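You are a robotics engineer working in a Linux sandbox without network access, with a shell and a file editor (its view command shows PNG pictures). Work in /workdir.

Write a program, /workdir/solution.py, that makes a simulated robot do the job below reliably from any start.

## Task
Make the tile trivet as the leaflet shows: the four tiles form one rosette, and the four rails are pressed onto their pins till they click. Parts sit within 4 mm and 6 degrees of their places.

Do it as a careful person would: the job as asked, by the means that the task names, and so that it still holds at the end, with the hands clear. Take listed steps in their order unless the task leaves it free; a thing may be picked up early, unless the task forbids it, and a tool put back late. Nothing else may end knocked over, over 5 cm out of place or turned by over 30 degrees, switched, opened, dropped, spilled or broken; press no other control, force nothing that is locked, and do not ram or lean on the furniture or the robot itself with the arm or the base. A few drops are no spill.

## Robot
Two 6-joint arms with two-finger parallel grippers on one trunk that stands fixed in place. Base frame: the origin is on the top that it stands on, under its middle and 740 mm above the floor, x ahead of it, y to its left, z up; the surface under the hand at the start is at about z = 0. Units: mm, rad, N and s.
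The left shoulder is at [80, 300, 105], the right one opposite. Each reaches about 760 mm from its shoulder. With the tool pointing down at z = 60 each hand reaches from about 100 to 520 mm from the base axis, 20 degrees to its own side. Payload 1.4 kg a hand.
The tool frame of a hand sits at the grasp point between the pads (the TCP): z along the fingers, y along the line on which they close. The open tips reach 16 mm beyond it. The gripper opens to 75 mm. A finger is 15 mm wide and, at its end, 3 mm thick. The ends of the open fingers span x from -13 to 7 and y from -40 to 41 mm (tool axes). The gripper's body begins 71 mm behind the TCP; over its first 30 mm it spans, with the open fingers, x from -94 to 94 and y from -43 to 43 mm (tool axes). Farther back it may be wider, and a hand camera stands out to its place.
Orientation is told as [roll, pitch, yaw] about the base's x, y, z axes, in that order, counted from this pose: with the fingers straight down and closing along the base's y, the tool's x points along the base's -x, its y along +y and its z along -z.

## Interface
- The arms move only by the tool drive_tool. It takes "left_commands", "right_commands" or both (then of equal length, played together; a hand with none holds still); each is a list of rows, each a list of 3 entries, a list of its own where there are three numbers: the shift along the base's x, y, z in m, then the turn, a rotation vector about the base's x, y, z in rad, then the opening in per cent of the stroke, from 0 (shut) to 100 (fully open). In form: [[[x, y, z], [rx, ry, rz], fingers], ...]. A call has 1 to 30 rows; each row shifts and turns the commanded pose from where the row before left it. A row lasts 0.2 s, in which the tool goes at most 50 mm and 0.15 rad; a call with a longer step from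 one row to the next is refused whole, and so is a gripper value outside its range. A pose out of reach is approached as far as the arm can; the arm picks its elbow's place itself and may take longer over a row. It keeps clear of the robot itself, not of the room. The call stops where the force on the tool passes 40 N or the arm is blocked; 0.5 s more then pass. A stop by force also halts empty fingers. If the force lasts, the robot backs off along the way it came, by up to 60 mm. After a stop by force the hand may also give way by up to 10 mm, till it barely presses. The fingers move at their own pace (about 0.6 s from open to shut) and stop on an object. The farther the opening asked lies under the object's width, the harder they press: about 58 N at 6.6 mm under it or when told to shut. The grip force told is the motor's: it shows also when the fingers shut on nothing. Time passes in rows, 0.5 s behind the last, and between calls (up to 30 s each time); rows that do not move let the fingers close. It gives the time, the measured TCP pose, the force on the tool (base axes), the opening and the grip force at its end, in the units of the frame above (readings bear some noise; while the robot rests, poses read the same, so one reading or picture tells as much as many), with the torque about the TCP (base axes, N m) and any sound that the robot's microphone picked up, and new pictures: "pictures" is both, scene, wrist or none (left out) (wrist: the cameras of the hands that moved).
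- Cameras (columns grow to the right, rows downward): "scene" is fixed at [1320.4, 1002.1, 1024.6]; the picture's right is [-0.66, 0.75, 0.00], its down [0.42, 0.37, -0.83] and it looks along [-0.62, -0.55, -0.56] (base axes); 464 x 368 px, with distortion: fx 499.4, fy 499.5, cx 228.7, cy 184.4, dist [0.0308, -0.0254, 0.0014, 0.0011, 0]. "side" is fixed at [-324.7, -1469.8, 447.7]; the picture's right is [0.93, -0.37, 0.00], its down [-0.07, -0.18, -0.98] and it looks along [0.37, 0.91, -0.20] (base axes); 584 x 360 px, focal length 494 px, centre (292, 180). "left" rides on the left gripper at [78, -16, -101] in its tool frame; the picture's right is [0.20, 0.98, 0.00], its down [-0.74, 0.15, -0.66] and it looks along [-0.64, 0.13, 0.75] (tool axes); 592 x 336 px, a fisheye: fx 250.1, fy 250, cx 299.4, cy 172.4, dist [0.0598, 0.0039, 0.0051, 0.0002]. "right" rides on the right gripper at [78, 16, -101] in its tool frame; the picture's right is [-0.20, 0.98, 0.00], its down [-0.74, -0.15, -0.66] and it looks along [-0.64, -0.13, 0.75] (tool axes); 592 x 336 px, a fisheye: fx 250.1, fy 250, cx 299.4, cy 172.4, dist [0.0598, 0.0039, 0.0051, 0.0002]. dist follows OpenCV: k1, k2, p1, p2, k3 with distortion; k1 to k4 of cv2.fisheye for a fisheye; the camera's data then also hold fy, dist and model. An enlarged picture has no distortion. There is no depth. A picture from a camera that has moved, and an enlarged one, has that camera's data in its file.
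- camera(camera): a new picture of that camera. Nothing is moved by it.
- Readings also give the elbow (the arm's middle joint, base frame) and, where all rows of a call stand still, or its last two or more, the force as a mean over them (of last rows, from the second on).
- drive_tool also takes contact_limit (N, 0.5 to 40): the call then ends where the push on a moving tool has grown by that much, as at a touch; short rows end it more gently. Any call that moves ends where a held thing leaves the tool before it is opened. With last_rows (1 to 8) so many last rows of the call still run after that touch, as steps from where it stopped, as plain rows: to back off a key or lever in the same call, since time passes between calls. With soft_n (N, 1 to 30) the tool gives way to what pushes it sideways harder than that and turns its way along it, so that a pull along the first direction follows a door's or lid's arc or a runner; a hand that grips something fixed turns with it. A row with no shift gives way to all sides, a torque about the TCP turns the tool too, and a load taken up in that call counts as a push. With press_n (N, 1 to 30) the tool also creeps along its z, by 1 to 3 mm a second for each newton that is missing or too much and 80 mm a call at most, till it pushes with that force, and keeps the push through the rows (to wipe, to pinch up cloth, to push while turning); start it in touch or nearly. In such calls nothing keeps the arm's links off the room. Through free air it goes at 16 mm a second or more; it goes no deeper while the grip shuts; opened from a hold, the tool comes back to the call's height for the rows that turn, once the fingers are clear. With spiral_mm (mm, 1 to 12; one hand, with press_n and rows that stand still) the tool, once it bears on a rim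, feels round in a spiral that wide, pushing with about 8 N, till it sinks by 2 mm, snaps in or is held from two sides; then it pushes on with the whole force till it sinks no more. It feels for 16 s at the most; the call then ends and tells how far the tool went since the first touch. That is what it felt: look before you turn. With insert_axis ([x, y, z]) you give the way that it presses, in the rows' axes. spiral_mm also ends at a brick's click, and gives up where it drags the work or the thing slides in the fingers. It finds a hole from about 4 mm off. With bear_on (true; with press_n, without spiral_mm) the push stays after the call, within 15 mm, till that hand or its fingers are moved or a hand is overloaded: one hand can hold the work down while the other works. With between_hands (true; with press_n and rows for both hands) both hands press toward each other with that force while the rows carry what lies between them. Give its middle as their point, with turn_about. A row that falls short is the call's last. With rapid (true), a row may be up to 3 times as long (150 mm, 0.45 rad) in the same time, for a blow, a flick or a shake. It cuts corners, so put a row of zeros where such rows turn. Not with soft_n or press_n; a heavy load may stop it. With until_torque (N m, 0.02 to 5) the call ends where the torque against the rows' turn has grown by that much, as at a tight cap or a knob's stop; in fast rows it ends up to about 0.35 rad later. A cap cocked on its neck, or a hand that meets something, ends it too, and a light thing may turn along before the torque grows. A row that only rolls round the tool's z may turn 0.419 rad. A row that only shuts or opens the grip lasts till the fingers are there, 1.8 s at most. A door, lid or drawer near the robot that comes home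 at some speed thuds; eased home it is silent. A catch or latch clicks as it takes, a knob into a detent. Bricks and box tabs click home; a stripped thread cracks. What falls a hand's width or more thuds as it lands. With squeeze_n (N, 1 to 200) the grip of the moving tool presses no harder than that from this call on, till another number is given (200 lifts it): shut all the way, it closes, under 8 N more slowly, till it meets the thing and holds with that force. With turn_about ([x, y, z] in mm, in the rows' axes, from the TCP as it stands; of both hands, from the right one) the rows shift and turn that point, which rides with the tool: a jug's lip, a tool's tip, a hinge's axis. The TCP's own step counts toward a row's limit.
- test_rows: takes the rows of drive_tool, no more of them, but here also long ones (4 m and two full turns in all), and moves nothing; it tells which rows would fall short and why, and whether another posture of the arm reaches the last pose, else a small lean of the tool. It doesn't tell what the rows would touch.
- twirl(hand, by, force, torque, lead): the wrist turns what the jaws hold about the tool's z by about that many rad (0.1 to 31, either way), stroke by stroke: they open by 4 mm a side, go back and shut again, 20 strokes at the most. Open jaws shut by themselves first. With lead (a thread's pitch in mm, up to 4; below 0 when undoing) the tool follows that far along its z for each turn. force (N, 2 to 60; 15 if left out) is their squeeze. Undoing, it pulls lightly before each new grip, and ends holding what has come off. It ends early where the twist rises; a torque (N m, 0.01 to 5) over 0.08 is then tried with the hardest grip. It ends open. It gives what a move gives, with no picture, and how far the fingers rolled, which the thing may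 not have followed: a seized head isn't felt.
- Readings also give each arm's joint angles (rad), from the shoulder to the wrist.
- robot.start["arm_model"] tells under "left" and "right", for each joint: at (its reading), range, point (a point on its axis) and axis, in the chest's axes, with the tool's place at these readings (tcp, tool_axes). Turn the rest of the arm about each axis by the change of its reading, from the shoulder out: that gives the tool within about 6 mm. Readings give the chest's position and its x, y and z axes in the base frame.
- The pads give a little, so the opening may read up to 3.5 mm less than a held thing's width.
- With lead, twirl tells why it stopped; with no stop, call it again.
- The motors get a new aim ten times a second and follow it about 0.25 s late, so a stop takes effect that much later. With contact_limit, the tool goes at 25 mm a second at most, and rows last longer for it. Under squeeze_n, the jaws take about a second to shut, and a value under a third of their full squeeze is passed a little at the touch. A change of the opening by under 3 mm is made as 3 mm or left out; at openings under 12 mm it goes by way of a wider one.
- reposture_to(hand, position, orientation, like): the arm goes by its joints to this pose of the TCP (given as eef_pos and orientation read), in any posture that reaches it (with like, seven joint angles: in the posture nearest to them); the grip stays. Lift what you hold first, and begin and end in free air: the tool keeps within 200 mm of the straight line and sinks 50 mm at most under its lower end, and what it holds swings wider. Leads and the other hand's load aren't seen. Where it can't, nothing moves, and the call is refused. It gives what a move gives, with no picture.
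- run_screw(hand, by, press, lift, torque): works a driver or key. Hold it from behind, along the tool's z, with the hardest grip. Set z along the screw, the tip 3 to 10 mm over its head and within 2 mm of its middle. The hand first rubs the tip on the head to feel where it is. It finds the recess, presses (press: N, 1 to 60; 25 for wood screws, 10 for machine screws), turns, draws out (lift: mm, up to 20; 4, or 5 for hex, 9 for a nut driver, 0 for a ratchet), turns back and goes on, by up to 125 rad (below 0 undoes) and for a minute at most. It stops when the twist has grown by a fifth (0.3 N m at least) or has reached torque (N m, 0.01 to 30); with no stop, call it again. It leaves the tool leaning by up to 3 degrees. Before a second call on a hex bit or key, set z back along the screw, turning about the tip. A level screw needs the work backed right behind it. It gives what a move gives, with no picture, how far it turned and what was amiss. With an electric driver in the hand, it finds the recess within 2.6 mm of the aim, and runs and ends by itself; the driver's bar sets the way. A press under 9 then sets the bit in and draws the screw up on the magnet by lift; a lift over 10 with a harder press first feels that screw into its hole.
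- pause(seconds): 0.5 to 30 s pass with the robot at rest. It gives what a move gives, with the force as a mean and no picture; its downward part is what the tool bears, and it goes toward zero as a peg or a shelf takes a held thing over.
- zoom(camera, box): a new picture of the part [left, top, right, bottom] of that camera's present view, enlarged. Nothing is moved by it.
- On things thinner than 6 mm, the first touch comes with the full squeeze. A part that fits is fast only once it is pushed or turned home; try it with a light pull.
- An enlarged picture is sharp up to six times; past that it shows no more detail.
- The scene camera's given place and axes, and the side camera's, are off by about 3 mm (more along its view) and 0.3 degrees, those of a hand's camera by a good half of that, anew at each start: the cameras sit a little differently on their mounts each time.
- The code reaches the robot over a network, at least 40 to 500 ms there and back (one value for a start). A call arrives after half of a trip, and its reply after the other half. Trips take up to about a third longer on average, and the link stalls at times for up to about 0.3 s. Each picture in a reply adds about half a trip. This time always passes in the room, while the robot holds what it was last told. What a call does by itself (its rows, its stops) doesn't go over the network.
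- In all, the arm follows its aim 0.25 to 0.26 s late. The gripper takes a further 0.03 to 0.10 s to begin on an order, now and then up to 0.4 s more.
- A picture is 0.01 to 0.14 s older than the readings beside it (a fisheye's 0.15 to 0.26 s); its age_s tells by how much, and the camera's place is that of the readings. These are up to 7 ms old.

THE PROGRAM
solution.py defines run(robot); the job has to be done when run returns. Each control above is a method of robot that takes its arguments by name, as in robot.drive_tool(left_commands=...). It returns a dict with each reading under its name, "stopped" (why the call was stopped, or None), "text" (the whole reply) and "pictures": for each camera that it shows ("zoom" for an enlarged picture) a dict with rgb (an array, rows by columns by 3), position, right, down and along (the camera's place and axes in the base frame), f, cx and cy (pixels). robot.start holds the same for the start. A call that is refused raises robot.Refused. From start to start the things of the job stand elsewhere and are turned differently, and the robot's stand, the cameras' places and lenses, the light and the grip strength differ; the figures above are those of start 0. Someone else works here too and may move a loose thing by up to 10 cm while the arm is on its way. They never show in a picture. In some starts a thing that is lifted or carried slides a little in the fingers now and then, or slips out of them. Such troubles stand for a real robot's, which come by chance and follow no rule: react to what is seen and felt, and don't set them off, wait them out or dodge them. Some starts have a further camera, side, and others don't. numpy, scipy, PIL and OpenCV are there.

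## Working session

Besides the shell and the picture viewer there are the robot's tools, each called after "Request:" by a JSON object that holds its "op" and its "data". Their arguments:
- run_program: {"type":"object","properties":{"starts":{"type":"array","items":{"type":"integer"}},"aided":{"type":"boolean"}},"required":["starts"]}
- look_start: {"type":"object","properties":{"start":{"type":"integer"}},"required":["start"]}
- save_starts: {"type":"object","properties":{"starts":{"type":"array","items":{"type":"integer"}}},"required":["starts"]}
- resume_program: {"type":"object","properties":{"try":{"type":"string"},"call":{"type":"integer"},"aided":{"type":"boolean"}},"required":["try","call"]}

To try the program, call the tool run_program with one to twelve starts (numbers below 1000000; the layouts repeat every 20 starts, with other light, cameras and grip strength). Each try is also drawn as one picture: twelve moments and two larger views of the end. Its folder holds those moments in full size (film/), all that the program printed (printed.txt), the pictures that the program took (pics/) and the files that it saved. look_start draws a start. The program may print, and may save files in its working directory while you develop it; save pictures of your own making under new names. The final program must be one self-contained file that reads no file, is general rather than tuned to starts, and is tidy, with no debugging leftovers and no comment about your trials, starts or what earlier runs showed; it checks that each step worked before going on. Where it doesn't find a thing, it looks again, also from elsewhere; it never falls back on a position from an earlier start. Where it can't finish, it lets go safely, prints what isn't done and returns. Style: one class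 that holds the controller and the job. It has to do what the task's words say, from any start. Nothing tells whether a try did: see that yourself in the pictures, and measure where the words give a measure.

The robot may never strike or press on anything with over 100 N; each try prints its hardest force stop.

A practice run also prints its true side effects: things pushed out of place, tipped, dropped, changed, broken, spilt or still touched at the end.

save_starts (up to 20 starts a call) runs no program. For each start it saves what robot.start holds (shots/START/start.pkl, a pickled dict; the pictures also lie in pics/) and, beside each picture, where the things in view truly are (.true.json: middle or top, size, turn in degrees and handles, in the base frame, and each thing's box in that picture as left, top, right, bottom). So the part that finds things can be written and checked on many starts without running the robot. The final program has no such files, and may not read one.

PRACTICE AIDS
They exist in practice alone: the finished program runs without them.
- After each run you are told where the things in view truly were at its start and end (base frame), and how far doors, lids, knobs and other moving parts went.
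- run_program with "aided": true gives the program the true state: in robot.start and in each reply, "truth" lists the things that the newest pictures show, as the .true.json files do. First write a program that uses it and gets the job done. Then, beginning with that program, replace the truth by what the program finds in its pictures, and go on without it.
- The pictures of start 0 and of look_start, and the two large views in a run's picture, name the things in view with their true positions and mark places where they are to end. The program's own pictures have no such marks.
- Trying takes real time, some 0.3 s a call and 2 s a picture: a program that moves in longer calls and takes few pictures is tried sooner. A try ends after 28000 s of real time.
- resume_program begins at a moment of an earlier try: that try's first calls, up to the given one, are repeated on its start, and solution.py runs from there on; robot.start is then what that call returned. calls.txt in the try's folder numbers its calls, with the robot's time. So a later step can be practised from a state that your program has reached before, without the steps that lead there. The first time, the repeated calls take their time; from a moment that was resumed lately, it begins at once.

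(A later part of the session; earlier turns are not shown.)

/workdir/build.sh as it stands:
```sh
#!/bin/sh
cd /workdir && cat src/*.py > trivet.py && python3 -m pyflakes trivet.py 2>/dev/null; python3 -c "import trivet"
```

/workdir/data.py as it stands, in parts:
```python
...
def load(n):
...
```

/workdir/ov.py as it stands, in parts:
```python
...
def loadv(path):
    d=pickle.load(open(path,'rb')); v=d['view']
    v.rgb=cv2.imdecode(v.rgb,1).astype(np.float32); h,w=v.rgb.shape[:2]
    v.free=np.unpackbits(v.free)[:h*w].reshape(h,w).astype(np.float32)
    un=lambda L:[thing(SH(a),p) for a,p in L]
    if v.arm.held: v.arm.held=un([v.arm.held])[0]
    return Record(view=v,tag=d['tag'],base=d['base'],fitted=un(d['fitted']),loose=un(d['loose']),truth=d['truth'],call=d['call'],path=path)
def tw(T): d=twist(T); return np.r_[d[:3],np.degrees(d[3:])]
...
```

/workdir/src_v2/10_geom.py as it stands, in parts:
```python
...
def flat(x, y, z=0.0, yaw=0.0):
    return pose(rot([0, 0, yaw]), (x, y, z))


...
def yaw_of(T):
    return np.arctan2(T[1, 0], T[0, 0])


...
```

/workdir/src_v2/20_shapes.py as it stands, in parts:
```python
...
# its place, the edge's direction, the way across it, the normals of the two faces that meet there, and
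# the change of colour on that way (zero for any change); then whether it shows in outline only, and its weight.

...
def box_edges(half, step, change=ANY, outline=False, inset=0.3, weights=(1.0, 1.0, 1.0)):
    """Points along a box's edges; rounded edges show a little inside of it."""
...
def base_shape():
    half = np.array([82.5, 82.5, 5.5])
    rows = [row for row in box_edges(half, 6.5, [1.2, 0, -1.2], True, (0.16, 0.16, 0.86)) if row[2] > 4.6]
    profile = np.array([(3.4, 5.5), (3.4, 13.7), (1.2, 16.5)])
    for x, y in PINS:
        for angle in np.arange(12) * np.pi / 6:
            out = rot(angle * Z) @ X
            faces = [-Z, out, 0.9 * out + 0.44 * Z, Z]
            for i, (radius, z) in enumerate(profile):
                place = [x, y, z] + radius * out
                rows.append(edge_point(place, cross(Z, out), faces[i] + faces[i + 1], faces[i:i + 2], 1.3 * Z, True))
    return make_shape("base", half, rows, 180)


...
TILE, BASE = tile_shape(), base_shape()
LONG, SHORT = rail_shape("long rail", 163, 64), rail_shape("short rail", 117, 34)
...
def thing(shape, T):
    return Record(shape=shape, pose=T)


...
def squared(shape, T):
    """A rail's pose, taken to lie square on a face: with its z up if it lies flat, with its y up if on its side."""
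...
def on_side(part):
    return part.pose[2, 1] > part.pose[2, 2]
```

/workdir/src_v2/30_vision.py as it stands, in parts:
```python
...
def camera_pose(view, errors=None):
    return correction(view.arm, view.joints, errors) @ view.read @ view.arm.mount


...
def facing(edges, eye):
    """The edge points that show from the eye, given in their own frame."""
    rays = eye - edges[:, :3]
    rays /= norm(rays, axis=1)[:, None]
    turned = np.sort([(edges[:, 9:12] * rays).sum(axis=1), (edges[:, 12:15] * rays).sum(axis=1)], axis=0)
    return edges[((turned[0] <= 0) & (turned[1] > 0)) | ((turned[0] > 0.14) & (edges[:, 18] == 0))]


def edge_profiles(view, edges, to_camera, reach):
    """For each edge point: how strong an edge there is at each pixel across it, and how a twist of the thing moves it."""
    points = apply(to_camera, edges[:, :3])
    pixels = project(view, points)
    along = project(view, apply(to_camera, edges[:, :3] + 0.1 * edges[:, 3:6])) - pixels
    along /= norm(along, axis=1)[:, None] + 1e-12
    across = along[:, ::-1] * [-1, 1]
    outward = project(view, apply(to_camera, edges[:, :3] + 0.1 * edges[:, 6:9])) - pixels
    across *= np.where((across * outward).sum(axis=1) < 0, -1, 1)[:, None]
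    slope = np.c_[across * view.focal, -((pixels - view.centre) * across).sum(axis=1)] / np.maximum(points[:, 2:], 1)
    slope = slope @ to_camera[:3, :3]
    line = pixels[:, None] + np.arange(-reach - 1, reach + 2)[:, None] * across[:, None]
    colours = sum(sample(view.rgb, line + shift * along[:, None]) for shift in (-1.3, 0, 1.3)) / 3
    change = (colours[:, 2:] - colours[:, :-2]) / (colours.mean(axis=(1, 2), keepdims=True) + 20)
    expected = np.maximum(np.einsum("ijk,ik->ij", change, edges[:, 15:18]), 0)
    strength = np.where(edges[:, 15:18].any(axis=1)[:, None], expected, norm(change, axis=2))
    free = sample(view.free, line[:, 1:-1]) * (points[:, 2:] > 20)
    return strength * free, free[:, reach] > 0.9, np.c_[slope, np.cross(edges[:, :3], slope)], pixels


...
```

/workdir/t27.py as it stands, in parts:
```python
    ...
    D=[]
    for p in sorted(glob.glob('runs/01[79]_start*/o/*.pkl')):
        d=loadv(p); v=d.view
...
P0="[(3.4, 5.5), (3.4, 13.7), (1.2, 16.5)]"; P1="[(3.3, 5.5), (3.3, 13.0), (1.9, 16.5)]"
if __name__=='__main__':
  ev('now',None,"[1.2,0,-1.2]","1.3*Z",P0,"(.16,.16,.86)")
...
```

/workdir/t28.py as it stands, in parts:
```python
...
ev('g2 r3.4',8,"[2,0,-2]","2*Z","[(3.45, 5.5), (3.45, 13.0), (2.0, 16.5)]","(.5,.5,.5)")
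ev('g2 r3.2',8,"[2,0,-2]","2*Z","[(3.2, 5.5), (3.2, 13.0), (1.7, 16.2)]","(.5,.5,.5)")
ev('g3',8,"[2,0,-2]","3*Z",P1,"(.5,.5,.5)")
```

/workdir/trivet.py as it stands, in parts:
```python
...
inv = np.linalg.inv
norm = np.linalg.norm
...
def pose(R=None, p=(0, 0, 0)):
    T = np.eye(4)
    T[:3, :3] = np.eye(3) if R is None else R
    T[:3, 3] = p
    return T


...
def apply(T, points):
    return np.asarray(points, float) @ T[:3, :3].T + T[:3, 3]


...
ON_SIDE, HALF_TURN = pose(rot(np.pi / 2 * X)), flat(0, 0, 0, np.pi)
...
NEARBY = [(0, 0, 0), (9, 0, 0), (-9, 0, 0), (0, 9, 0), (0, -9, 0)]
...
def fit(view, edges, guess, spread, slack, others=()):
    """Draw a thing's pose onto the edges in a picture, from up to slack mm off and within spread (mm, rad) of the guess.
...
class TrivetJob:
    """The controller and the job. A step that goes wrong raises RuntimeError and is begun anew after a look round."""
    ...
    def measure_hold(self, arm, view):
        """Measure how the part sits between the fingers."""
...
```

```bash
cd /workdir && python3 - <<'E'
s=open('src/20_shapes.py').read()
s=s.replace("box_edges(half, 6.5, [1.2, 0, -1.2], True, (0.16, 0.16, 0.86)) if row[2] > 4.6]","box_edges(half, 6.5, [2, 0, -2], True, 0.5) if row[2] > 4.6]")
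s=s.replace("[(3.4, 5.5), (3.4, 13.7), (1.2, 16.5)]","[(3.2, 5.5), (3.2, 13.0), (1.7, 16.2)]").replace("1.3 * Z, True","2.5 * Z, True")
s=s.replace("then whether it shows in outline only, and its weight.","then whether it shows only as an outline between\n# two hues, which shadows leave alone, and its weight.")
open('src/20_shapes.py','w').write(s)
s=open('src/30_vision.py').read()
s=s.replace("""    expected = np.maximum(""","""    hues = colours / (colours.mean(axis=2, keepdims=True) + 14)
    change = np.where(edges[:, 18, None, None] > 0, hues[:, 2:] - hues[:, :-2], change)
    expected = np.maximum(""")
open('src/30_vision.py','w').write(s)
E
./build.sh; cat > t29.py <<'E'
from ov import *
import copy
src=open('trivet.py').read()
EP=[]
for r in sorted(glob.glob('runs/01[79]_start*')):
    eps=[]
    for p in sorted(glob.glob(r+'/o/*.pkl')):
        d=loadv(p); v=d.view
        if not v.arm.held or not d.tag.endswith('watch'):
            if not eps or eps[-1]: eps.append([])
            continue
        if v.arm.held.shape is not TILE: v.rgb=v.rgb.astype(np.uint8); v.free=v.free.astype(np.uint8); d.H=v.arm.held; eps[-1].append(d)
    EP+=[e for e in eps if len(e)>1]
def ev(name,*subs,verbose=False):
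    s=src
    for a,b in subs: assert a in s,a; s=s.replace(a,b)
    m={}; exec(s,m); m=Record(**m); tot=[]; sc=[]; notes=[]
    for ep in EP:
        j=m.TrivetJob.__new__(m.TrivetJob); H=thing(m.LONG if ep[0].H.shape is LONG else m.SHORT,ep[0].H.pose.copy()); out=[]
        for d in ep:
            v=copy.copy(d.view); v.rgb=v.rgb.astype(np.float32); v.free=v.free.astype(np.float32); a=v.arm; a.held=H
            try: j.measure_hold(a,v)
            except RuntimeError: pass
            out.append(H.pose.copy())
        holes=[(-H.shape.holes,0,0),(H.shape.holes,0,0)]
        P=np.array([apply(inv(out[0])@T,holes) for T in out]); e=np.abs(P-np.median(P,axis=0)).max(axis=1); tot+=list(e)
        if verbose: print(ep[0].path[5:].replace('start','').replace('/o/',' ')[:-4],H.shape.name[0],len(ep),'max',e.max(0),'vs grip',np.median([tw(inv(ep[0].H.pose)@T) for T in out],axis=0))
    tot=np.array(tot); print('%-8s'%name,'rms',np.sqrt((tot**2).mean(0)),'max',tot.max(0),'x>0.7:',(tot[:,0]>.7).sum(),'of',len(tot),flush=True)
OLD="    return edges[((turned[0] <= 0) & (turned[1] > 0)) | ((turned[0] > 0.14) & (edges[:, 18] == 0))]"
def rule(x): return (OLD,"    return edges[np.where(edges[:, 18] > 0, (turned[0] <= 0) & (turned[1] > 0), %s)]"%x)
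if __name__=='__main__':
    ev('A')
    ev('B',rule("turned[1] > 0.14"))
    ev('B.25',rule("turned[1] > 0.25"))
    ev('C',rule("turned[1] > 0"))
    ev('D',rule("(turned[1] > 0.25) & ((turned[0] < 0.07) | (turned[0] > 0.25))"))
E
time python3 t29.py
```

```text
A        rms [0.74 0.23 1.66] max [2.84 0.93 6.14] x>0.7: 15 of 169
B        rms [0.13 0.08 0.66] max [0.69 0.33 2.82] x>0.7: 0 of 169
B.25     rms [0.12 0.07 0.66] max [0.5  0.22 2.94] x>0.7: 0 of 169
C        rms [0.13 0.08 0.67] max [0.68 0.31 2.87] x>0.7: 0 of 169
D        rms [0.17 0.08 0.71] max [0.67 0.25 3.08] x>0.7: 0 of 169
real	0m9.274s
user	0m8.841s
sys	0m0.455s
```

```bash
cd /workdir && cat > t30.py <<'E'
from t29 import *
ev('B.25',rule("turned[1] > 0.25"),verbose=True)
E
python3 t30.py | cut -c1-110; python3 - <<'E'
s=open('/workdir/src/30_vision.py').read()
old="    return edges[((turned[0] <= 0) & (turned[1] > 0)) | ((turned[0] > 0.14) & (edges[:, 18] == 0))]"
assert old in s
s=s.replace(old,"    return edges[np.where(edges[:, 18] > 0, (turned[0] <= 0) & (turned[1] > 0), turned[1] > 0.2)]")
open('/workdir/src/30_vision.py','w').write(s)
E
./build.sh; cat data.py | head -30; (python3 t11.py 20 21 22 23 24 25 26 27 28 29 > v/s1.txt 2>&1 &  python3 t11.py 30 31 32 33 34 35 36 37 38 39 > v/s2.txt 2>&1; wait); cat v/s1.txt v/s2.txt | cut -c1-200
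```

```text
017_21 016 l 3 max [0.03 0.03 0.3 ] vs grip [-0.94  0.24  0.5  -0.02  0.19 -0.12]
017_21 020 s 3 max [0.02 0.04 0.33] vs grip [-0.03  0.05  2.13 -0.03  0.59 -0.35]
017_21 050 s 4 max [0.31 0.13 0.58] vs grip [ 0.17  0.13 -0.67 -0.01 -0.86 -0.1 ]
017_21 055 l 5 max [0.16 0.22 0.43] vs grip [ 0.7   0.34  0.9   0.05 -0.09 -0.21]
017_26 016 l 3 max [0.01 0.05 0.22] vs grip [-0.46  0.01  0.11  0.06 -0.21  0.07]
017_26 020 s 5 max [0.05 0.1  0.37] vs grip [ 2.46 -0.04 -0.91  0.01 -1.   -0.16]
017_26 086 s 4 max [0.16 0.13 0.49] vs grip [-0.55 -0.01  0.35  0.07 -0.04 -0.11]
017_26 091 l 6 max [0.11 0.18 0.61] vs grip [ 1.44  0.05  0.09 -0.07  0.29  0.06]
019_40 017 l 19 max [0.18 0.2  0.72] vs grip [-0.57  0.12  1.78  0.04 -0.69 -0.02]
019_40 037 s 28 max [0.15 0.17 0.97] vs grip [-1.19 -0.12  1.88  0.02 -0.25  0.26]
019_40 109 s 12 max [0.15 0.19 1.19] vs grip [-0.04  0.28  0.99 -0.06 -0.03 -0.66]
019_40 122 l 5 max [0.02 0.17 0.08] vs grip [ 1.11  0.33  1.44  0.06  0.18 -0.03]
019_42 016 l 5 max [0.05 0.08 0.26] vs grip [ 0.96  0.12 -0.5   0.08  0.24  0.02]
019_42 022 s 3 max [0.04 0.03 0.13] vs grip [-0.88  0.02  2.84 -0.07  1.12 -0.04]
019_42 050 s 3 max [0.15 0.11 0.31] vs grip [ 1.29  0.2   0.9   0.01 -0.51  0.15]
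019_42 054 l 4 max [0.01 0.08 0.42] vs grip [ 0.29  0.01  0.71  0.02  0.27 -0.13]
019_49 016 l 3 max [0.06 0.05 0.28] vs grip [-0.15  0.03  0.55  0.12 -0.18  0.12]
019_49 033 s 8 max [0.15 0.18 1.53] vs grip [-0.99  0.01  4.04 -0.06 -0.7  -0.14]
019_49 071 s 8 max [0.13 0.15 0.66] vs grip [-0.64  0.1   0.97 -0.05  0.85 -0.08]
019_49 081 l 3 max [0.03 0.07 0.54] vs grip [-0.88  0.11  1.16  0.01  0.3  -0.03]
019_51 016 l 3 max [0.02 0.09 0.28] vs grip [-0.34 -0.13  1.21  0.01 -0.41 -0.  ]
019_51 046 l 5 max [0.15 0.08 0.43] vs grip [ 1.19 -0.05  2.22  0.09 -1.46  0.2 ]
019_51 094 s 20 max [0.5  0.07 2.94] vs grip [ 0.55  0.01  0.24 -0.03 -4.46 -0.08]
019_51 145 s 3 max [0.08 0.1  0.31] vs grip [-1.01  0.2   1.01 -0.02  0.33 -0.21]
019_51 149 l 4 max [0.08 0.11 0.71] vs grip [ 0.88 -0.22  1.94  0.03 -1.22  0.06]
B.25     rms [0.12 0.07 0.66] max [0.5  0.22 2.94] x>0.7: 0 of 169
import pickle,glob,numpy as np,cv2
import trivet as t
from trivet import *
np.set_printoptions(precision=2,suppress=True,linewidth=170)
DIRS={int(d.split('start')[1]):d for d in glob.glob('/workdir/runs/009_start*')+glob.glob('/workdir/runs/01[01]_start*')+['/workdir/runs/007_start20']}
def load(n):
    s,log,st=pickle.load(open(DIRS[n]+'/log.pkl','rb'))
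    arms={h:make_arm(s,h) for h in HANDS}
    V=[]
    for l in log:
        v=make_view(arms[l[1]],l[2],l[3]); v.tag=l[0]; V.append(v)
    truth=[]
    for lst in [s['truth']]+[l[4] or [] for l in log if len(l)>4]:
        for x in lst:
            if x['centre'][2]>0 and not any(y['name']==x['name'] and norm(np.array(y['centre'])-x['centre'])<5 for y in truth): truth.append(x)
    return arms,V,truth
def draw(v,fits,scale=1):
    im=cv2.cvtColor(v.rgb.astype(np.uint8),cv2.COLOR_RGB2BGR); im[v.free<.5]=im[v.free<.5]//2+[60,0,0]
    im=cv2.resize(im,None,fx=scale,fy=scale,interpolation=cv2.INTER_CUBIC)
    for f in fits:
        if not hasattr(f,'pixels') or not len(f.pixels): continue
        for p,m in zip(f.pixels,f.met):
            cv2.circle(im,tuple(np.round(((p+.5)*scale-.5)*16).astype(int)),14,(0,int(255*m),int(255*(1-m))),-1,cv2.LINE_AA,4)
        cv2.putText(im,'%.2f/%.2f'%(f.score,f.seen),tuple((f.pixels.mean(0)*scale).astype(int)),0,0.45*scale**.5,(255,0,255),1)
    return im
def prep(n):
    s,log,st=pickle.load(open(DIRS[n]+'/log.pkl','rb'))
    arms,V,truth=load(n)
    for v in V:
        if v.tag=='fing':
20 11 1 5 7 8 2.7 1 8 b 1/0(0.00) b 2/0(1.75) b 1/0(1.76) t 1/0(1.95) t 2/1(1.94) t 1/2(1.91) t 2/1(1.84) l 3/0(1.80) s 1/0(1.79) s 1/1(1.73) l 2/2(1.71) | ['s 1.09']
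21 9 1 4 7 8 3.4 1 8 b 1/0(0.00) b 1/1(1.34) b 2/0(1.56) t 1/1(1.94) t 2/1(1.94) t 1/1(1.93) t 1/1(1.93) s 2/0(1.82) l 2/1(1.74) s 3/1(1.71) l 1/2(1.60) | ['l 1.18']
22 9 1 6 6 8 2.2 1 8 b 2/0(0.00) b 2/0(1.66) b 2/0(1.89) t 2/0(1.96) t 2/0(1.96) t 1/1(1.95) t 3/1(1.93) s 1/1(1.81) l 2/1(1.76) l 2/0(1.74) s 2/0(1.71) | ['s 1.13']
23 9 2 5 6 8 3.0 1 8 b 1/0(0.00) b 1/0(1.48) b 0/0(1.89) t 2/0(1.90) t 0/0(1.88) t 2/0(1.84) t 1/0(1.84) l 2/1(1.79) s 2/1(1.77) s 2/1(1.74) l 2/1(1.73) | ['s 1.15']
24 9 1 5 5 8 7.3 1 8 b 1/0(0.00) b 3/0(1.87) b 1/0(1.63) t 2/1(1.94) t 1/1(1.94) t 2/1(1.92) t 3/1(1.82) s 3/6(1.80) s 2/0(1.75) l 2/0(1.74) l 2/0(1.72) | ['s 1.13']
25 8 1 5 6 8 8.9 1 8 b 1/0(0.00) b 1/0(1.38) b 1/0(1.76) t 1/0(1.90) t 1/0(1.89) t 0/3(1.84) t 2/0(1.81) l 2/1(1.80) l 3/1(1.76) s 3/1(1.76) s 3/1(1.69) | ['s 1.10']
26 9 1 5 6 8 4.0 1 8 b 0/0(0.00) b 2/0(1.65) b 1/0(1.80) t 2/1(1.94) t 1/0(1.92) t 4/0(1.90) t 2/0(1.82) l 1/1(1.81) l 2/1(1.80) s 1/1(1.79) s 0/0(1.74) | ['l 1.17']
27 9 1 5 7 8 3.6 1 8 b 0/0(0.00) b 1/0(1.73) b 2/0(1.69) t 1/1(1.95) t 2/1(1.94) t 1/0(1.90) t 2/1(1.87) s 3/1(1.84) l 1/1(1.72) s 2/1(1.71) l 1/1(1.61) | ['s 1.17']
28 9 1 6 7 8 3.2 1 8 b 2/0(0.00) b 1/0(1.79) b 2/0(1.64) t 3/1(1.95) t 5/0(1.93) t 4/1(1.92) t 3/0(1.91) s 1/0(1.81) l 1/1(1.79) s 3/0(1.78) l 1/0(1.76) | ['s 1.18']
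29 9 1 5 6 8 23.9 1 8 b 0/0(0.00) b 2/0(1.87) b 2/0(1.83) t 2/1(1.93) t 1/1(1.91) t 1/1(1.89) t 1/3(1.89) l 3/1(1.84) s 2/0(1.77) l 3/1(1.77) s 2/9(1.64) | ['l 1.23']
30 9 1 5 4 7 2.7 1 8 b 1/0(0.00) b 1/1(1.70) b 2/0(1.81) t 1/0(1.95) t 2/1(1.93) t 3/0(1.92) t 2/1(1.86) s 3/1(1.83) l 1/1(1.78) s 1/1(1.69) l 1/2(1.68) | ['s 1.20']
31 9 1 4 7 8 2.9 1 8 b 1/0(0.00) b 1/0(1.37) b 3/0(1.65) t 1/0(1.94) t 2/1(1.93) t 1/0(1.93) t 1/0(1.93) s 4/0(1.83) l 2/1(1.72) l 2/0(1.70) s 2/1(1.53) | ['l 1.16']
32 8 1 4 6 7 2.9 1 8 b 0/0(0.00) b 2/1(1.47) b 1/0(1.64) t 1/1(1.93) t 1/0(1.92) t 3/1(1.86) t 3/1(1.86) l 1/1(1.79) s 1/1(1.77) s 3/0(1.77) l 1/1(1.70) | ['l 1.23']
33 9 1 5 7 8 2.3 1 8 b 2/0(0.00) b 1/0(1.80) b 3/0(1.76) t 2/0(1.93) t 3/0(1.88) t 5/1(1.81) t 1/2(1.79) s 1/2(1.78) l 1/1(1.75) s 1/1(1.73) l 1/1(1.71) | ['l 1.22']
34 9 1 5 7 8 2.9 1 8 b 0/0(0.00) b 1/0(1.63) b 1/0(1.60) t 3/1(1.93) t 1/0(1.92) t 1/1(1.92) t 2/1(1.92) l 1/0(1.78) s 2/1(1.78) s 3/1(1.78) l 2/1(1.74) | ['s 1.11']
35 8 1 5 6 8 4.0 1 8 b 1/0(0.00) b 2/0(1.69) b 1/0(1.74) t 1/0(1.94) t 1/0(1.94) t 1/1(1.94) t 3/2(1.85) s 2/6(1.75) s 1/2(1.73) l 1/1(1.66) l 4/1(1.66) | ['s 1.14']
36 9 1 5 6 8 15.9 1 8 b 0/0(0.00) b 1/0(1.79) b 1/0(1.70) t 2/0(1.93) t 1/0(1.93) t 1/0(1.92) t 2/1(1.91) s 0/0(1.83) l 1/0(1.79) l 1/0(1.79) s 0/1(1.76) | ['l 1.18']
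37 10 1 5 5 8 1.4 1 8 b 2/0(0.00) b 1/0(1.91) b 1/0(1.70) t 2/0(1.94) t 2/0(1.93) t 1/0(1.89) s 1/1(1.86) t 1/1(1.84) l 2/0(1.77) l 1/0(1.76) s 1/2(1.69) | ['l 1.23']
38 10 1 5 6 7 1.9 1 8 b 1/0(0.00) b 2/0(1.61) b 2/0(1.88) t 1/0(1.94) t 1/1(1.91) t 2/1(1.91) t 2/1(1.84) l 1/1(1.78) l 2/1(1.72) s 2/1(1.69) s 1/1(1.69) | ['l 1.10']
39 9 1 5 6 8 2.9 1 8 b 1/0(0.00) b 1/0(1.40) b 1/0(1.89) t 2/0(1.93) t 2/0(1.91) t 2/0(1.89) t 3/1(1.88) s 2/1(1.84) l 1/1(1.83) l 1/0(1.83) s 1/1(1.75) | ['l 1.13']
```

```bash
cd /workdir
for r in 019_start40 019_start42 019_start51; do echo $r; grep -h "sound" runs/$r/log.txt | cut -c1-110 | head -8; done; sed -n '/PLAN step 3/,/PLAN step 6/p' runs/019_start40/log.txt | sed 's/  */ /g' | cut -c1-150; tail -3 runs/019_start40/log.txt
```

```text
019_start40
   !! call 125 drive_tool stopped: None | sound: snap | 
   !! call 227 drive_tool stopped: None | sound: snap | 
   !! call 458 drive_tool stopped: None | sound: snap | 
   !! call 492 drive_tool stopped: None | sound: snap | 
019_start42
   !! call 66 drive_tool stopped: None | sound: snap | 
   !! call 92 drive_tool stopped: None | sound: snap | 
   !! call 226 drive_tool stopped: None | sound: snap | 
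   !! call 257 drive_tool stopped: None | sound: snap | 
019_start51
   !! call 81 drive_tool stopped: None | sound: None | ['right hand out of reach, approached as far as the arm
   !! call 173 drive_tool stopped: None | sound: snap | 
   !! call 233 drive_tool stopped: None | sound: None | ["right hand out of reach, approached as far as the ar
   !! call 234 drive_tool stopped: None | sound: None | ["right hand out of reach, approached as far as the ar
   !! call 235 drive_tool stopped: None | sound: None | ["right hand out of reach, approached as far as the ar
   !! call 395 drive_tool stopped: None | sound: snap | 
   !! call 563 drive_tool stopped: None | sound: snap | 
   !! call 594 drive_tool stopped: None | sound: snap | 
262/ 71 PLAN step 3 tile [234.19 376.71 12.4 ] left cost 0.2 lean 0 
266/ 72 inspect [-0.36 -1.88 -0.43 -1.55 1.2 -0.23] 0.98/1.00
271/ 72 picked gap 57.0 hold [-0.46 0. 0.39 -0. -0.13 -0. ]
274/ 73 watch dbase [-1.16 -0.13 -0.44 -0.19] dhold [ 0.13 -0.06 0.07 0. -0.45 -0.11] off [-0.43 -8.06 27.11] [-0.36 -0.96 0.22] 0.98/0.99 0.88/0.67
276/ 74 watch dbase [ 1.59 -0.36 -0.41 -0.01] dhold [-0. 0. -0. 0. 0.01 -0. ] off [ 1.94 -7.89 19.73] [-0.28 -0.1 -0.56] 0.98/0.99 0.86/0.67
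278/ 75 watch dbase [-0.05 0.04 0.28 0.12] dhold [-0. 0. 0.01 -0. -0. -0. ] off [ 4.26 -9.55 18.45] [-0.16 -0.05 -0.17] 0.98/0.99 0.89/0.65
280/ 76 watch dbase [-0.5 0.65 -0.63 0.01] dhold [-0. 0. 0. 0. -0. 0.01] off [ 4.05 -9.97 3.66] [-0.05 -0.12 -0.17] 0.98/0.99 0.88/0.63
287/ 77 measure dbase [ 0.45 -0.36 0.75 -0.01] off [ 2.28 -10.22 0.61] [-0.02 0.06 -0.14] slack [ 2.35 10.3 ] 0.87/0.93 0.98/0.90
295/ 78 measure dbase [-1.14 0.2 0.47 0.07] off [ 2.18 -0.68 0.43] [-0.07 0.05 0.27] slack [2.32 0.82] 0.86/0.87 0.98/0.90
297/ 79 measure dbase [-0.38 0.63 -0.8 0.17] off [ 2.49 -0.7 0.33] [0.05 0.29 0.22] slack [2.63 0.82] 0.81/0.68 0.98/0.88
304/ 80 measure dbase [ 1.32 -0.76 0.72 -0.21] off [ 0.08 -0.76 0.16] [ 0.17 0.38 -0.63] slack [0.43 1.1 ] 0.82/0.76 0.98/0.88
304/ 80 PLAN step 4 tile [417.85 438.15 12.1 ] left cost 0.0 lean 0 
307/ 81 inspect [ 1.29 -1.45 1.3 -1.06 -0.89 -0.91] 0.98/1.00
312/ 81 picked gap 57.0 hold [-0.69 -0. -1.05 -0. 0.05 0. ]
315/ 82 watch dbase [ 0.49 0.2 0.19 -0.14] dhold [ 1.65 -0.16 0.36 0.03 -0.13 0.03] off [ -0.03 -10.31 26.12] [-0.91 0.1 -0.03] 0.98/0.99 0.89/0.70
318/ 83 watch dbase [ 0.07 -0.07 -0.23 0.04] dhold [ 0.1 0.01 0.13 0.02 -0.07 -0. ] off [ 4.24 -9.07 20. ] [-0.13 -0.33 -0.54] 0.98/0.99 0.90/0.69
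320/ 84 watch dbase [-0.28 -0.24 -0.48 0.16] dhold [ 0.01 -0. 0.02 -0. 0.01 0.01] off [ 3.01 -9.34 3.54] [ 0.32 0.23 -0.23] 0.98/0.99 0.92/0.67
327/ 85 measure dbase [ 0.42 0.23 0.56 -0.1 ] off [ 0.57 -9.6 0.81] [ 0.01 0.1 -0.03] slack [0.59 9.61] 0.87/0.83 0.98/0.91
334/ 86 measure dbase [-0.48 -0.64 0.4 0.1 ] off [ 0.19 -0.12 0.79] [-0.08 0.08 -0.28] slack [0.34 0.27] 0.87/0.80 0.98/0.93
334/ 86 PLAN step 5 tile [405.71 297.82 14.71] left cost 0.0 lean 0 
338/ 87 inspect [ 0. 0. 0. -0. -0. 0.] 0.17/1.00
Setback: the tile isn't where it was
367/ 99 survey base [384.64 92.73] -93.7 loose t415,367,14 s223,-264,18 l354,-254,16 fix 3
367/ 99 PLAN step 5 tile [415.34 366.87 14.14] left cost 0.5 lean 8 
370/100 inspect [-0.08 -1.11 1.43 -0.45 0.47 -0.09] 0.98/1.00
374/100 picked gap 57.0 hold [-0. -0.1 -0.81 -0.13 -0. 0. ]
377/101 watch dbase [ 1.03 -0.03 -0.11 -0.02] dhold [-0.18 0.51 0.2 0.21 -0.07 -0.04] off [-0.6 -8.77 30.09] [-0.94 -0.05 0.15] 0.98/0.99 0.91/0.70
379/102 watch dbase [-0.11 -0.54 0.05 -0.07] dhold [ 0.01 -0.01 -0.01 -0.03 -0. -0.02] off [ 3.12 -8.1 20.06] [-0.14 -0.11 -0.41] 0.98/0.99 0.92/0.64
381/103 watch dbase [-0.38 1.04 0.1 0.03] dhold [-0.01 0.03 -0.02 0.04 0.01 0.02] off [ 3.42 -9.08 2.98] [ 0.06 -0.05 -0.41] 0.98/0.99 0.85/0.61
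388/104 measure dbase [-0.54 -0.3 0.74 0.01] off [ 1.13 -10.14 0.43] [ 0.2 -0.06 0.06] slack [ 1.17 10.19] 0.89/0.67 0.98/0.88
395/105 measure dbase [-0.32 -0.19 -0. 0.01] off [ 1.06 -0.08 0.07] [ 0.36 -0.06 -0.41] slack [1.27 0.32] 0.91/0.72 0.98/0.88
397/106 measure dbase [-1.62 -0.13 -1.04 0.54] off [ 0.86 -0.3 0.56] [ 0.09 -0.05 -0.51] slack [1.12 0.56] 0.81/0.75 0.98/1.00
405/107 measure dbase [ 0.83 -0.63 0.48 -0.38] off [ 0.14 -0.7 0.77] [-0.09 -0.11 0.24] slack [0.27 0.83] 0.81/0.74 0.98/0.97
405/107 PLAN step 6 short rail [ 223.43 -264.18 17.81] right cost 1.3 lean 8 
484/126 watch dbase [ 0.42  0.23 -0.09 -0.15] dhold [ 0.01 -0.01 -0.   -0.02  0.01 -0.04] off [-0.12  0.1   5.98] [0.35 0.21 0.09] 0.86/0.67 0.83/0.55
   !! call 492 drive_tool stopped: None | sound: snap | 
Not done, not in place: short rail
```

```bash
cd /workdir && cat t22.py; cat t13.py; python3 t22.py 2>&1 | cut -c1-170 | tail -32
```

```text
from ov import *
import trivet
def mk(thr):
    def facing(edges, eye):
        rays = eye - edges[:, :3]; rays /= norm(rays, axis=1)[:, None]
        turned = np.sort([(edges[:, 9:12] * rays).sum(axis=1), (edges[:, 12:15] * rays).sum(axis=1)], axis=0)
        return edges[((turned[0] <= 0) & (turned[1] > 0)) | ((turned[0] > thr) & (edges[:, 18] == 0))]
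    return facing
for f in sorted(glob.glob('runs/01[79]_start*/o/*.pkl')):
    d=pickle.load(open(f,'rb'))
    if 'inspect' not in d['tag']: continue
    d=loadv(f); v=d.view; tip=apply(camera_pose(v)@inv(v.arm.mount),(0,0,50))
    p=min(d.loose,key=lambda p:norm(p.pose[:2,3]-tip[:2]))
    if p.shape is TILE: continue
    tr=[t for t in d.truth if t['name']==p.shape.name and norm(t['centre'][:2]-p.pose[:2,3])<15]
    if not tr: continue
    s=''
    for thr in (.14,.07,.03,0):
        trivet.facing=mk(thr)
        g=pose(p=(0,0,tr[0]['centre'][2]-p.pose[2,3]-2))@squared(p.shape,flat(*p.pose[:3,3],yaw_of(p.pose))@(ON_SIDE if on_side(p) else np.eye(4))) if on_side(p) else p.pose
        r=max((fit(v,p.shape.lone,pose(p=sh)@g,(6,6,4,.02,.08,.08),8) for sh in NEARBY),key=lambda f:f.score)
        e=r.pose[:3,3]-tr[0]['centre']; s+=' | %4.1f %5.1f %4.1f %.2f'%(norm(e[:2]),e[2],np.degrees(r.pose[2,0]),r.score)
    print(f[14:16],f[-7:-4],p.shape.name[0],'%3d'%tr[0]['tilt'],s)
from data import *
import time,sys
SH={'base':BASE,'tile':TILE,'long rail':LONG,'short rail':SHORT,'leaflet':LEAFLET}
for n in map(int,sys.argv[1:]) if sys.argv[1:] else range(20,40):
    arms,T=pickle.load(open('v/things%d.pkl'%n,'rb'))
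    T=[thing(SH.get(a) or BOARDS[int(h[0]>110)],p) for a,h,p in T]
    j=TrivetJob.__new__(TrivetJob); j.arms=arms; j.fitted=[]; j.base=T[0].pose
    j.base = j.base if j.base[:2, 1] @ (j.base[:2, 3] - arms[0].points[0][:2]) > 0 else j.base @ HALF_TURN
    j.fixtures=[x for x in T if x.shape.name in('board','leaflet')]; j.loose=[thing(x.shape,squared(x.shape,x.pose)) for x in T[1:] if x.shape.name not in('board','leaflet')]
    out=[];t0=time.time()
    for shape,place in STEPS:
        for k in range(3):
            try: m=j.plan(shape,place)
            except RuntimeError as e: out.append('FAIL '+str(e)); break
            j.loose=[x for x in j.loose if x is not m.part]
            lean=np.degrees(np.arccos(np.abs(m.grip[:3,2]).max()))
            if hasattr(m,'rest'):
                j.loose.append(thing(shape,m.rest)); out.append('[%s%.0f/%.0f@%d,%d,%d]'%(m.arm.hand[0],m.cost,lean,*m.rest[:3,3]))
            else: out.append('%s%.0f/%.0f'%(m.arm.hand[0].upper(),m.cost,lean)); break
        j.fitted.append(thing(shape,place))
    print(n,'%.0fs'%(time.time()-t0),' '.join(out),flush=True)
21 019 s   0  |  3.4   0.9  0.4 0.90 |  3.4   0.9  0.4 0.90 |  3.4   0.9  0.4 0.90 |  3.4   1.0  0.4 0.89
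21 049 s   0  |  1.5   1.6 -0.6 0.86 |  1.5   1.6 -0.6 0.86 |  1.5   1.6 -0.6 0.86 |  1.5   1.6 -0.6 0.86
21 054 l   0  |  1.4  -1.5  0.1 0.84 |  1.4  -1.5  0.1 0.84 |  1.4  -1.5  0.1 0.84 |  1.4  -1.5  0.1 0.83
26 015 l   0  |  0.5  -1.0  0.1 0.85 |  0.5  -1.0  0.1 0.85 |  0.5  -1.0  0.1 0.86 |  0.5  -0.9  0.1 0.85
26 019 s   0  |  1.5  -0.5 -0.4 0.83 |  1.5  -0.5 -0.4 0.83 |  1.5  -0.5 -0.5 0.81 |  1.6  -0.3 -0.6 0.78
26 085 s   0  |  1.5  -1.0  0.4 0.87 |  1.5  -1.0  0.4 0.87 |  1.5  -1.0  0.4 0.87 |  1.5  -0.9  0.4 0.86
26 090 l   0  |  1.3  -2.1 -0.4 0.87 |  1.3  -2.1 -0.4 0.87 |  1.2  -1.9 -0.5 0.86 |  1.2  -1.9 -0.5 0.86
40 015 l   0  |  0.9  -1.1 -0.1 0.87 |  0.9  -1.1 -0.1 0.87 |  0.9  -1.1 -0.0 0.87 |  0.9  -1.0 -0.0 0.87
40 016 l   0  |  1.5   0.8 -0.8 0.87 |  1.5   0.8 -0.8 0.87 |  1.5   0.8 -0.8 0.87 |  1.5   0.9 -0.8 0.88
40 036 s   0  |  2.7   0.4  0.1 0.80 |  2.5   0.9 -0.2 0.80 |  2.4   1.1 -0.4 0.80 |  2.3   1.4 -0.5 0.79
40 108 s   0  |  0.4   0.7 -0.2 0.86 |  0.4   0.7 -0.2 0.86 |  0.4   0.7 -0.2 0.86 |  0.4   0.7 -0.2 0.86
40 121 l   0  |  0.5   0.2 -0.0 0.83 |  0.5   0.2 -0.0 0.83 |  0.6   0.3 -0.1 0.81 |  0.6   0.3 -0.1 0.81
42 015 l   0  |  3.0  -0.9  0.4 0.86 |  3.0  -0.9  0.4 0.86 |  3.0  -0.9  0.4 0.86 |  2.9  -0.8  0.4 0.85
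42 021 s   5  |  1.5  -3.1  7.0 0.82 |  0.8  -1.4  6.0 0.84 |  0.8  -1.4  6.0 0.84 |  1.0  -0.4  5.2 0.85
42 049 s   0  |  2.3  -0.9  0.1 0.87 |  2.3  -0.9  0.1 0.87 |  2.3  -0.9  0.1 0.87 |  2.4  -0.8  0.2 0.85
42 053 l   0  |  1.1  -1.2 -0.2 0.77 |  1.1  -1.2 -0.2 0.77 |  1.1  -1.1 -0.3 0.76 |  1.1  -1.0 -0.3 0.79
49 015 l   0  |  1.6  -2.9  0.6 0.71 |  1.6  -2.9  0.6 0.71 |  1.7  -2.9  0.6 0.71 |  1.7  -2.7  0.5 0.73
49 019 s   0  |  4.6   1.3 -1.2 0.75 |  4.2   0.6 -0.9 0.76 |  4.3   0.7 -1.0 0.76 |  4.3   0.7 -1.0 0.76
49 032 s   8  |  2.1  -2.3  8.2 0.88 |  1.5  -1.5  7.9 0.85 |  1.3  -1.1  7.6 0.79 |  1.3  -1.1  7.6 0.79
49 069 s  90  |  0.9  -6.4  6.3 0.87 |  1.2  -1.7  1.8 0.81 |  8.0  -2.5  3.6 0.62 |  8.0  -2.6  3.8 0.62
49 080 l   0  |  3.2  -2.4  0.4 0.80 |  3.2  -2.4  0.4 0.80 |  3.2  -2.4  0.4 0.79 |  3.2  -2.5  0.5 0.79
51 015 l   0  |  1.2  -1.5 -0.7 0.83 |  1.2  -1.5 -0.7 0.83 |  1.2  -1.5 -0.7 0.83 |  1.2  -1.4 -0.6 0.83
51 045 l   0  |  1.9  -4.0 -1.6 0.87 |  1.5  -3.4 -1.4 0.80 |  1.4  -3.2 -1.2 0.79 |  1.3  -2.6 -0.8 0.81
51 051 s  90  |  4.1  -8.5 -3.9 0.84 |  4.2  -8.8 -4.3 0.82 |  1.7  -3.0 -0.1 0.72 | 12.1  -2.9 -1.8 0.68
51 052 s  90  |  2.2  -4.7 -1.4 0.78 |  1.8  -3.8 -0.9 0.75 |  1.5  -3.2 -0.5 0.69 | 12.4  -3.1 -1.8 0.67
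51 065 s  90  | 10.8 -10.5 -1.6 0.73 | 10.4  -9.4 -0.7 0.69 | 12.8  -1.1 -0.7 0.65 |  8.6  -5.7  1.7 0.63
51 066 s  90  |  3.5  -3.1 -0.8 0.83 |  3.5  -3.1 -0.8 0.83 |  3.4  -2.7 -0.6 0.78 |  2.8  -1.6 -0.1 0.71
51 067 s  90  |  3.2  -3.8 -1.2 0.77 |  3.2  -3.8 -1.2 0.77 |  2.6  -2.3 -0.4 0.70 |  2.5  -2.3 -0.3 0.67
51 092 s  90  |  2.3  -2.8  0.2 0.83 |  2.3  -2.8  0.2 0.83 |  2.3  -3.5 -0.7 0.80 |  2.2  -3.3 -0.9 0.73
51 093 s   0  |  1.4   2.6  0.9 0.85 |  1.4   2.6  0.9 0.85 |  1.4   2.6  0.9 0.85 |  1.5   2.5  0.9 0.83
51 144 s   0  |  0.7   1.1 -0.1 0.82 |  0.8   1.2 -0.1 0.83 |  0.8   1.3 -0.2 0.82 |  0.8   1.3 -0.3 0.79
51 148 l   0  |  1.1   0.4  0.2 0.89 |  1.1   0.4  0.2 0.89 |  1.1   0.4  0.2 0.89 |  1.1   0.5  0.3 0.88
```

```bash
cd /workdir && cat > t22.py <<'E'
from ov import *
flatres=[]
for f in sorted(glob.glob('runs/01[79]_start*/o/*.pkl')):
    d=pickle.load(open(f,'rb'))
    if 'inspect' not in d['tag']: continue
    d=loadv(f); v=d.view; tip=apply(camera_pose(v)@inv(v.arm.mount),(0,0,50))
    p=min(d.loose,key=lambda p:norm(p.pose[:2,3]-tip[:2]))
    if p.shape is TILE: continue
    tr=[t for t in d.truth if t['name']==p.shape.name and norm(t['centre'][:2]-p.pose[:2,3])<15]
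    if not tr: continue
    s=''; row=[]
    g=pose(p=(0,0,tr[0]['centre'][2]-p.pose[2,3]-1))@squared(p.shape,flat(*p.pose[:3,3],yaw_of(p.pose))@ON_SIDE) if on_side(p) else p.pose
    for spread in ((6,6,4,.02,.08,.08),(6,2,4,.02,.08,.02) if on_side(p) else (6,6,2,.02,.03,.08),(6,.7,4,.02,.08,.008) if on_side(p) else (6,6,1,.02,.015,.08)):
        r=max((fit(v,p.shape.lone,pose(p=sh)@g,spread,8) for sh in NEARBY),key=lambda f:f.score)
        e=r.pose[:3,3]-tr[0]['centre']; s+=' | %4.1f %5.1f %4.1f %.2f'%(norm(e[:2]),e[2],np.degrees(r.pose[2,0]),r.score); row.append((norm(e[:2]),e[2],r.score))
    if on_side(p): print(f[14:16],f[-7:-4],p.shape.name[0],'%3d'%tr[0]['tilt'],s)
    else: flatres.append(row)
a=np.array(flatres); print('flat rms',np.sqrt((a**2).mean(0)).ravel(),'min score',a[...,2].min(0),'z range',a[...,1].min(0),a[...,1].max(0))
E
python3 t22.py
```

```text
49 069 s  90  |  2.2   0.4  0.7 0.86 |  2.2   0.2  0.5 0.85 |  2.1  -0.7  0.1 0.82
51 051 s  90  |  0.8  -0.7  1.1 0.87 |  0.9  -1.4  0.4 0.86 |  0.9  -1.1  0.1 0.83
51 052 s  90  |  0.6  -1.0  0.7 0.86 |  0.6  -1.3  0.3 0.86 |  0.6  -1.1  0.1 0.87
51 065 s  90  |  1.5  -1.5 -0.0 0.79 |  1.5  -1.3  0.0 0.79 |  1.4  -1.1  0.0 0.78
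51 066 s  90  |  2.6  -1.0  0.1 0.84 |  2.6  -1.1  0.1 0.84 |  2.6  -1.0  0.0 0.84
51 067 s  90  |  2.0  -1.1  0.1 0.81 |  2.1  -1.2  0.1 0.80 |  2.0  -1.1  0.0 0.80
51 092 s  90  |  1.6  -0.9  1.4 0.90 |  1.6  -1.6  0.4 0.89 |  1.6  -1.1  0.1 0.87
flat rms [1.8  1.28 0.87 1.8  1.26 0.87 1.8  1.24 0.87] min score [0.75 0.75 0.75] z range [-2.39 -2.52 -2.87] [2.79 2.53 1.89]
```

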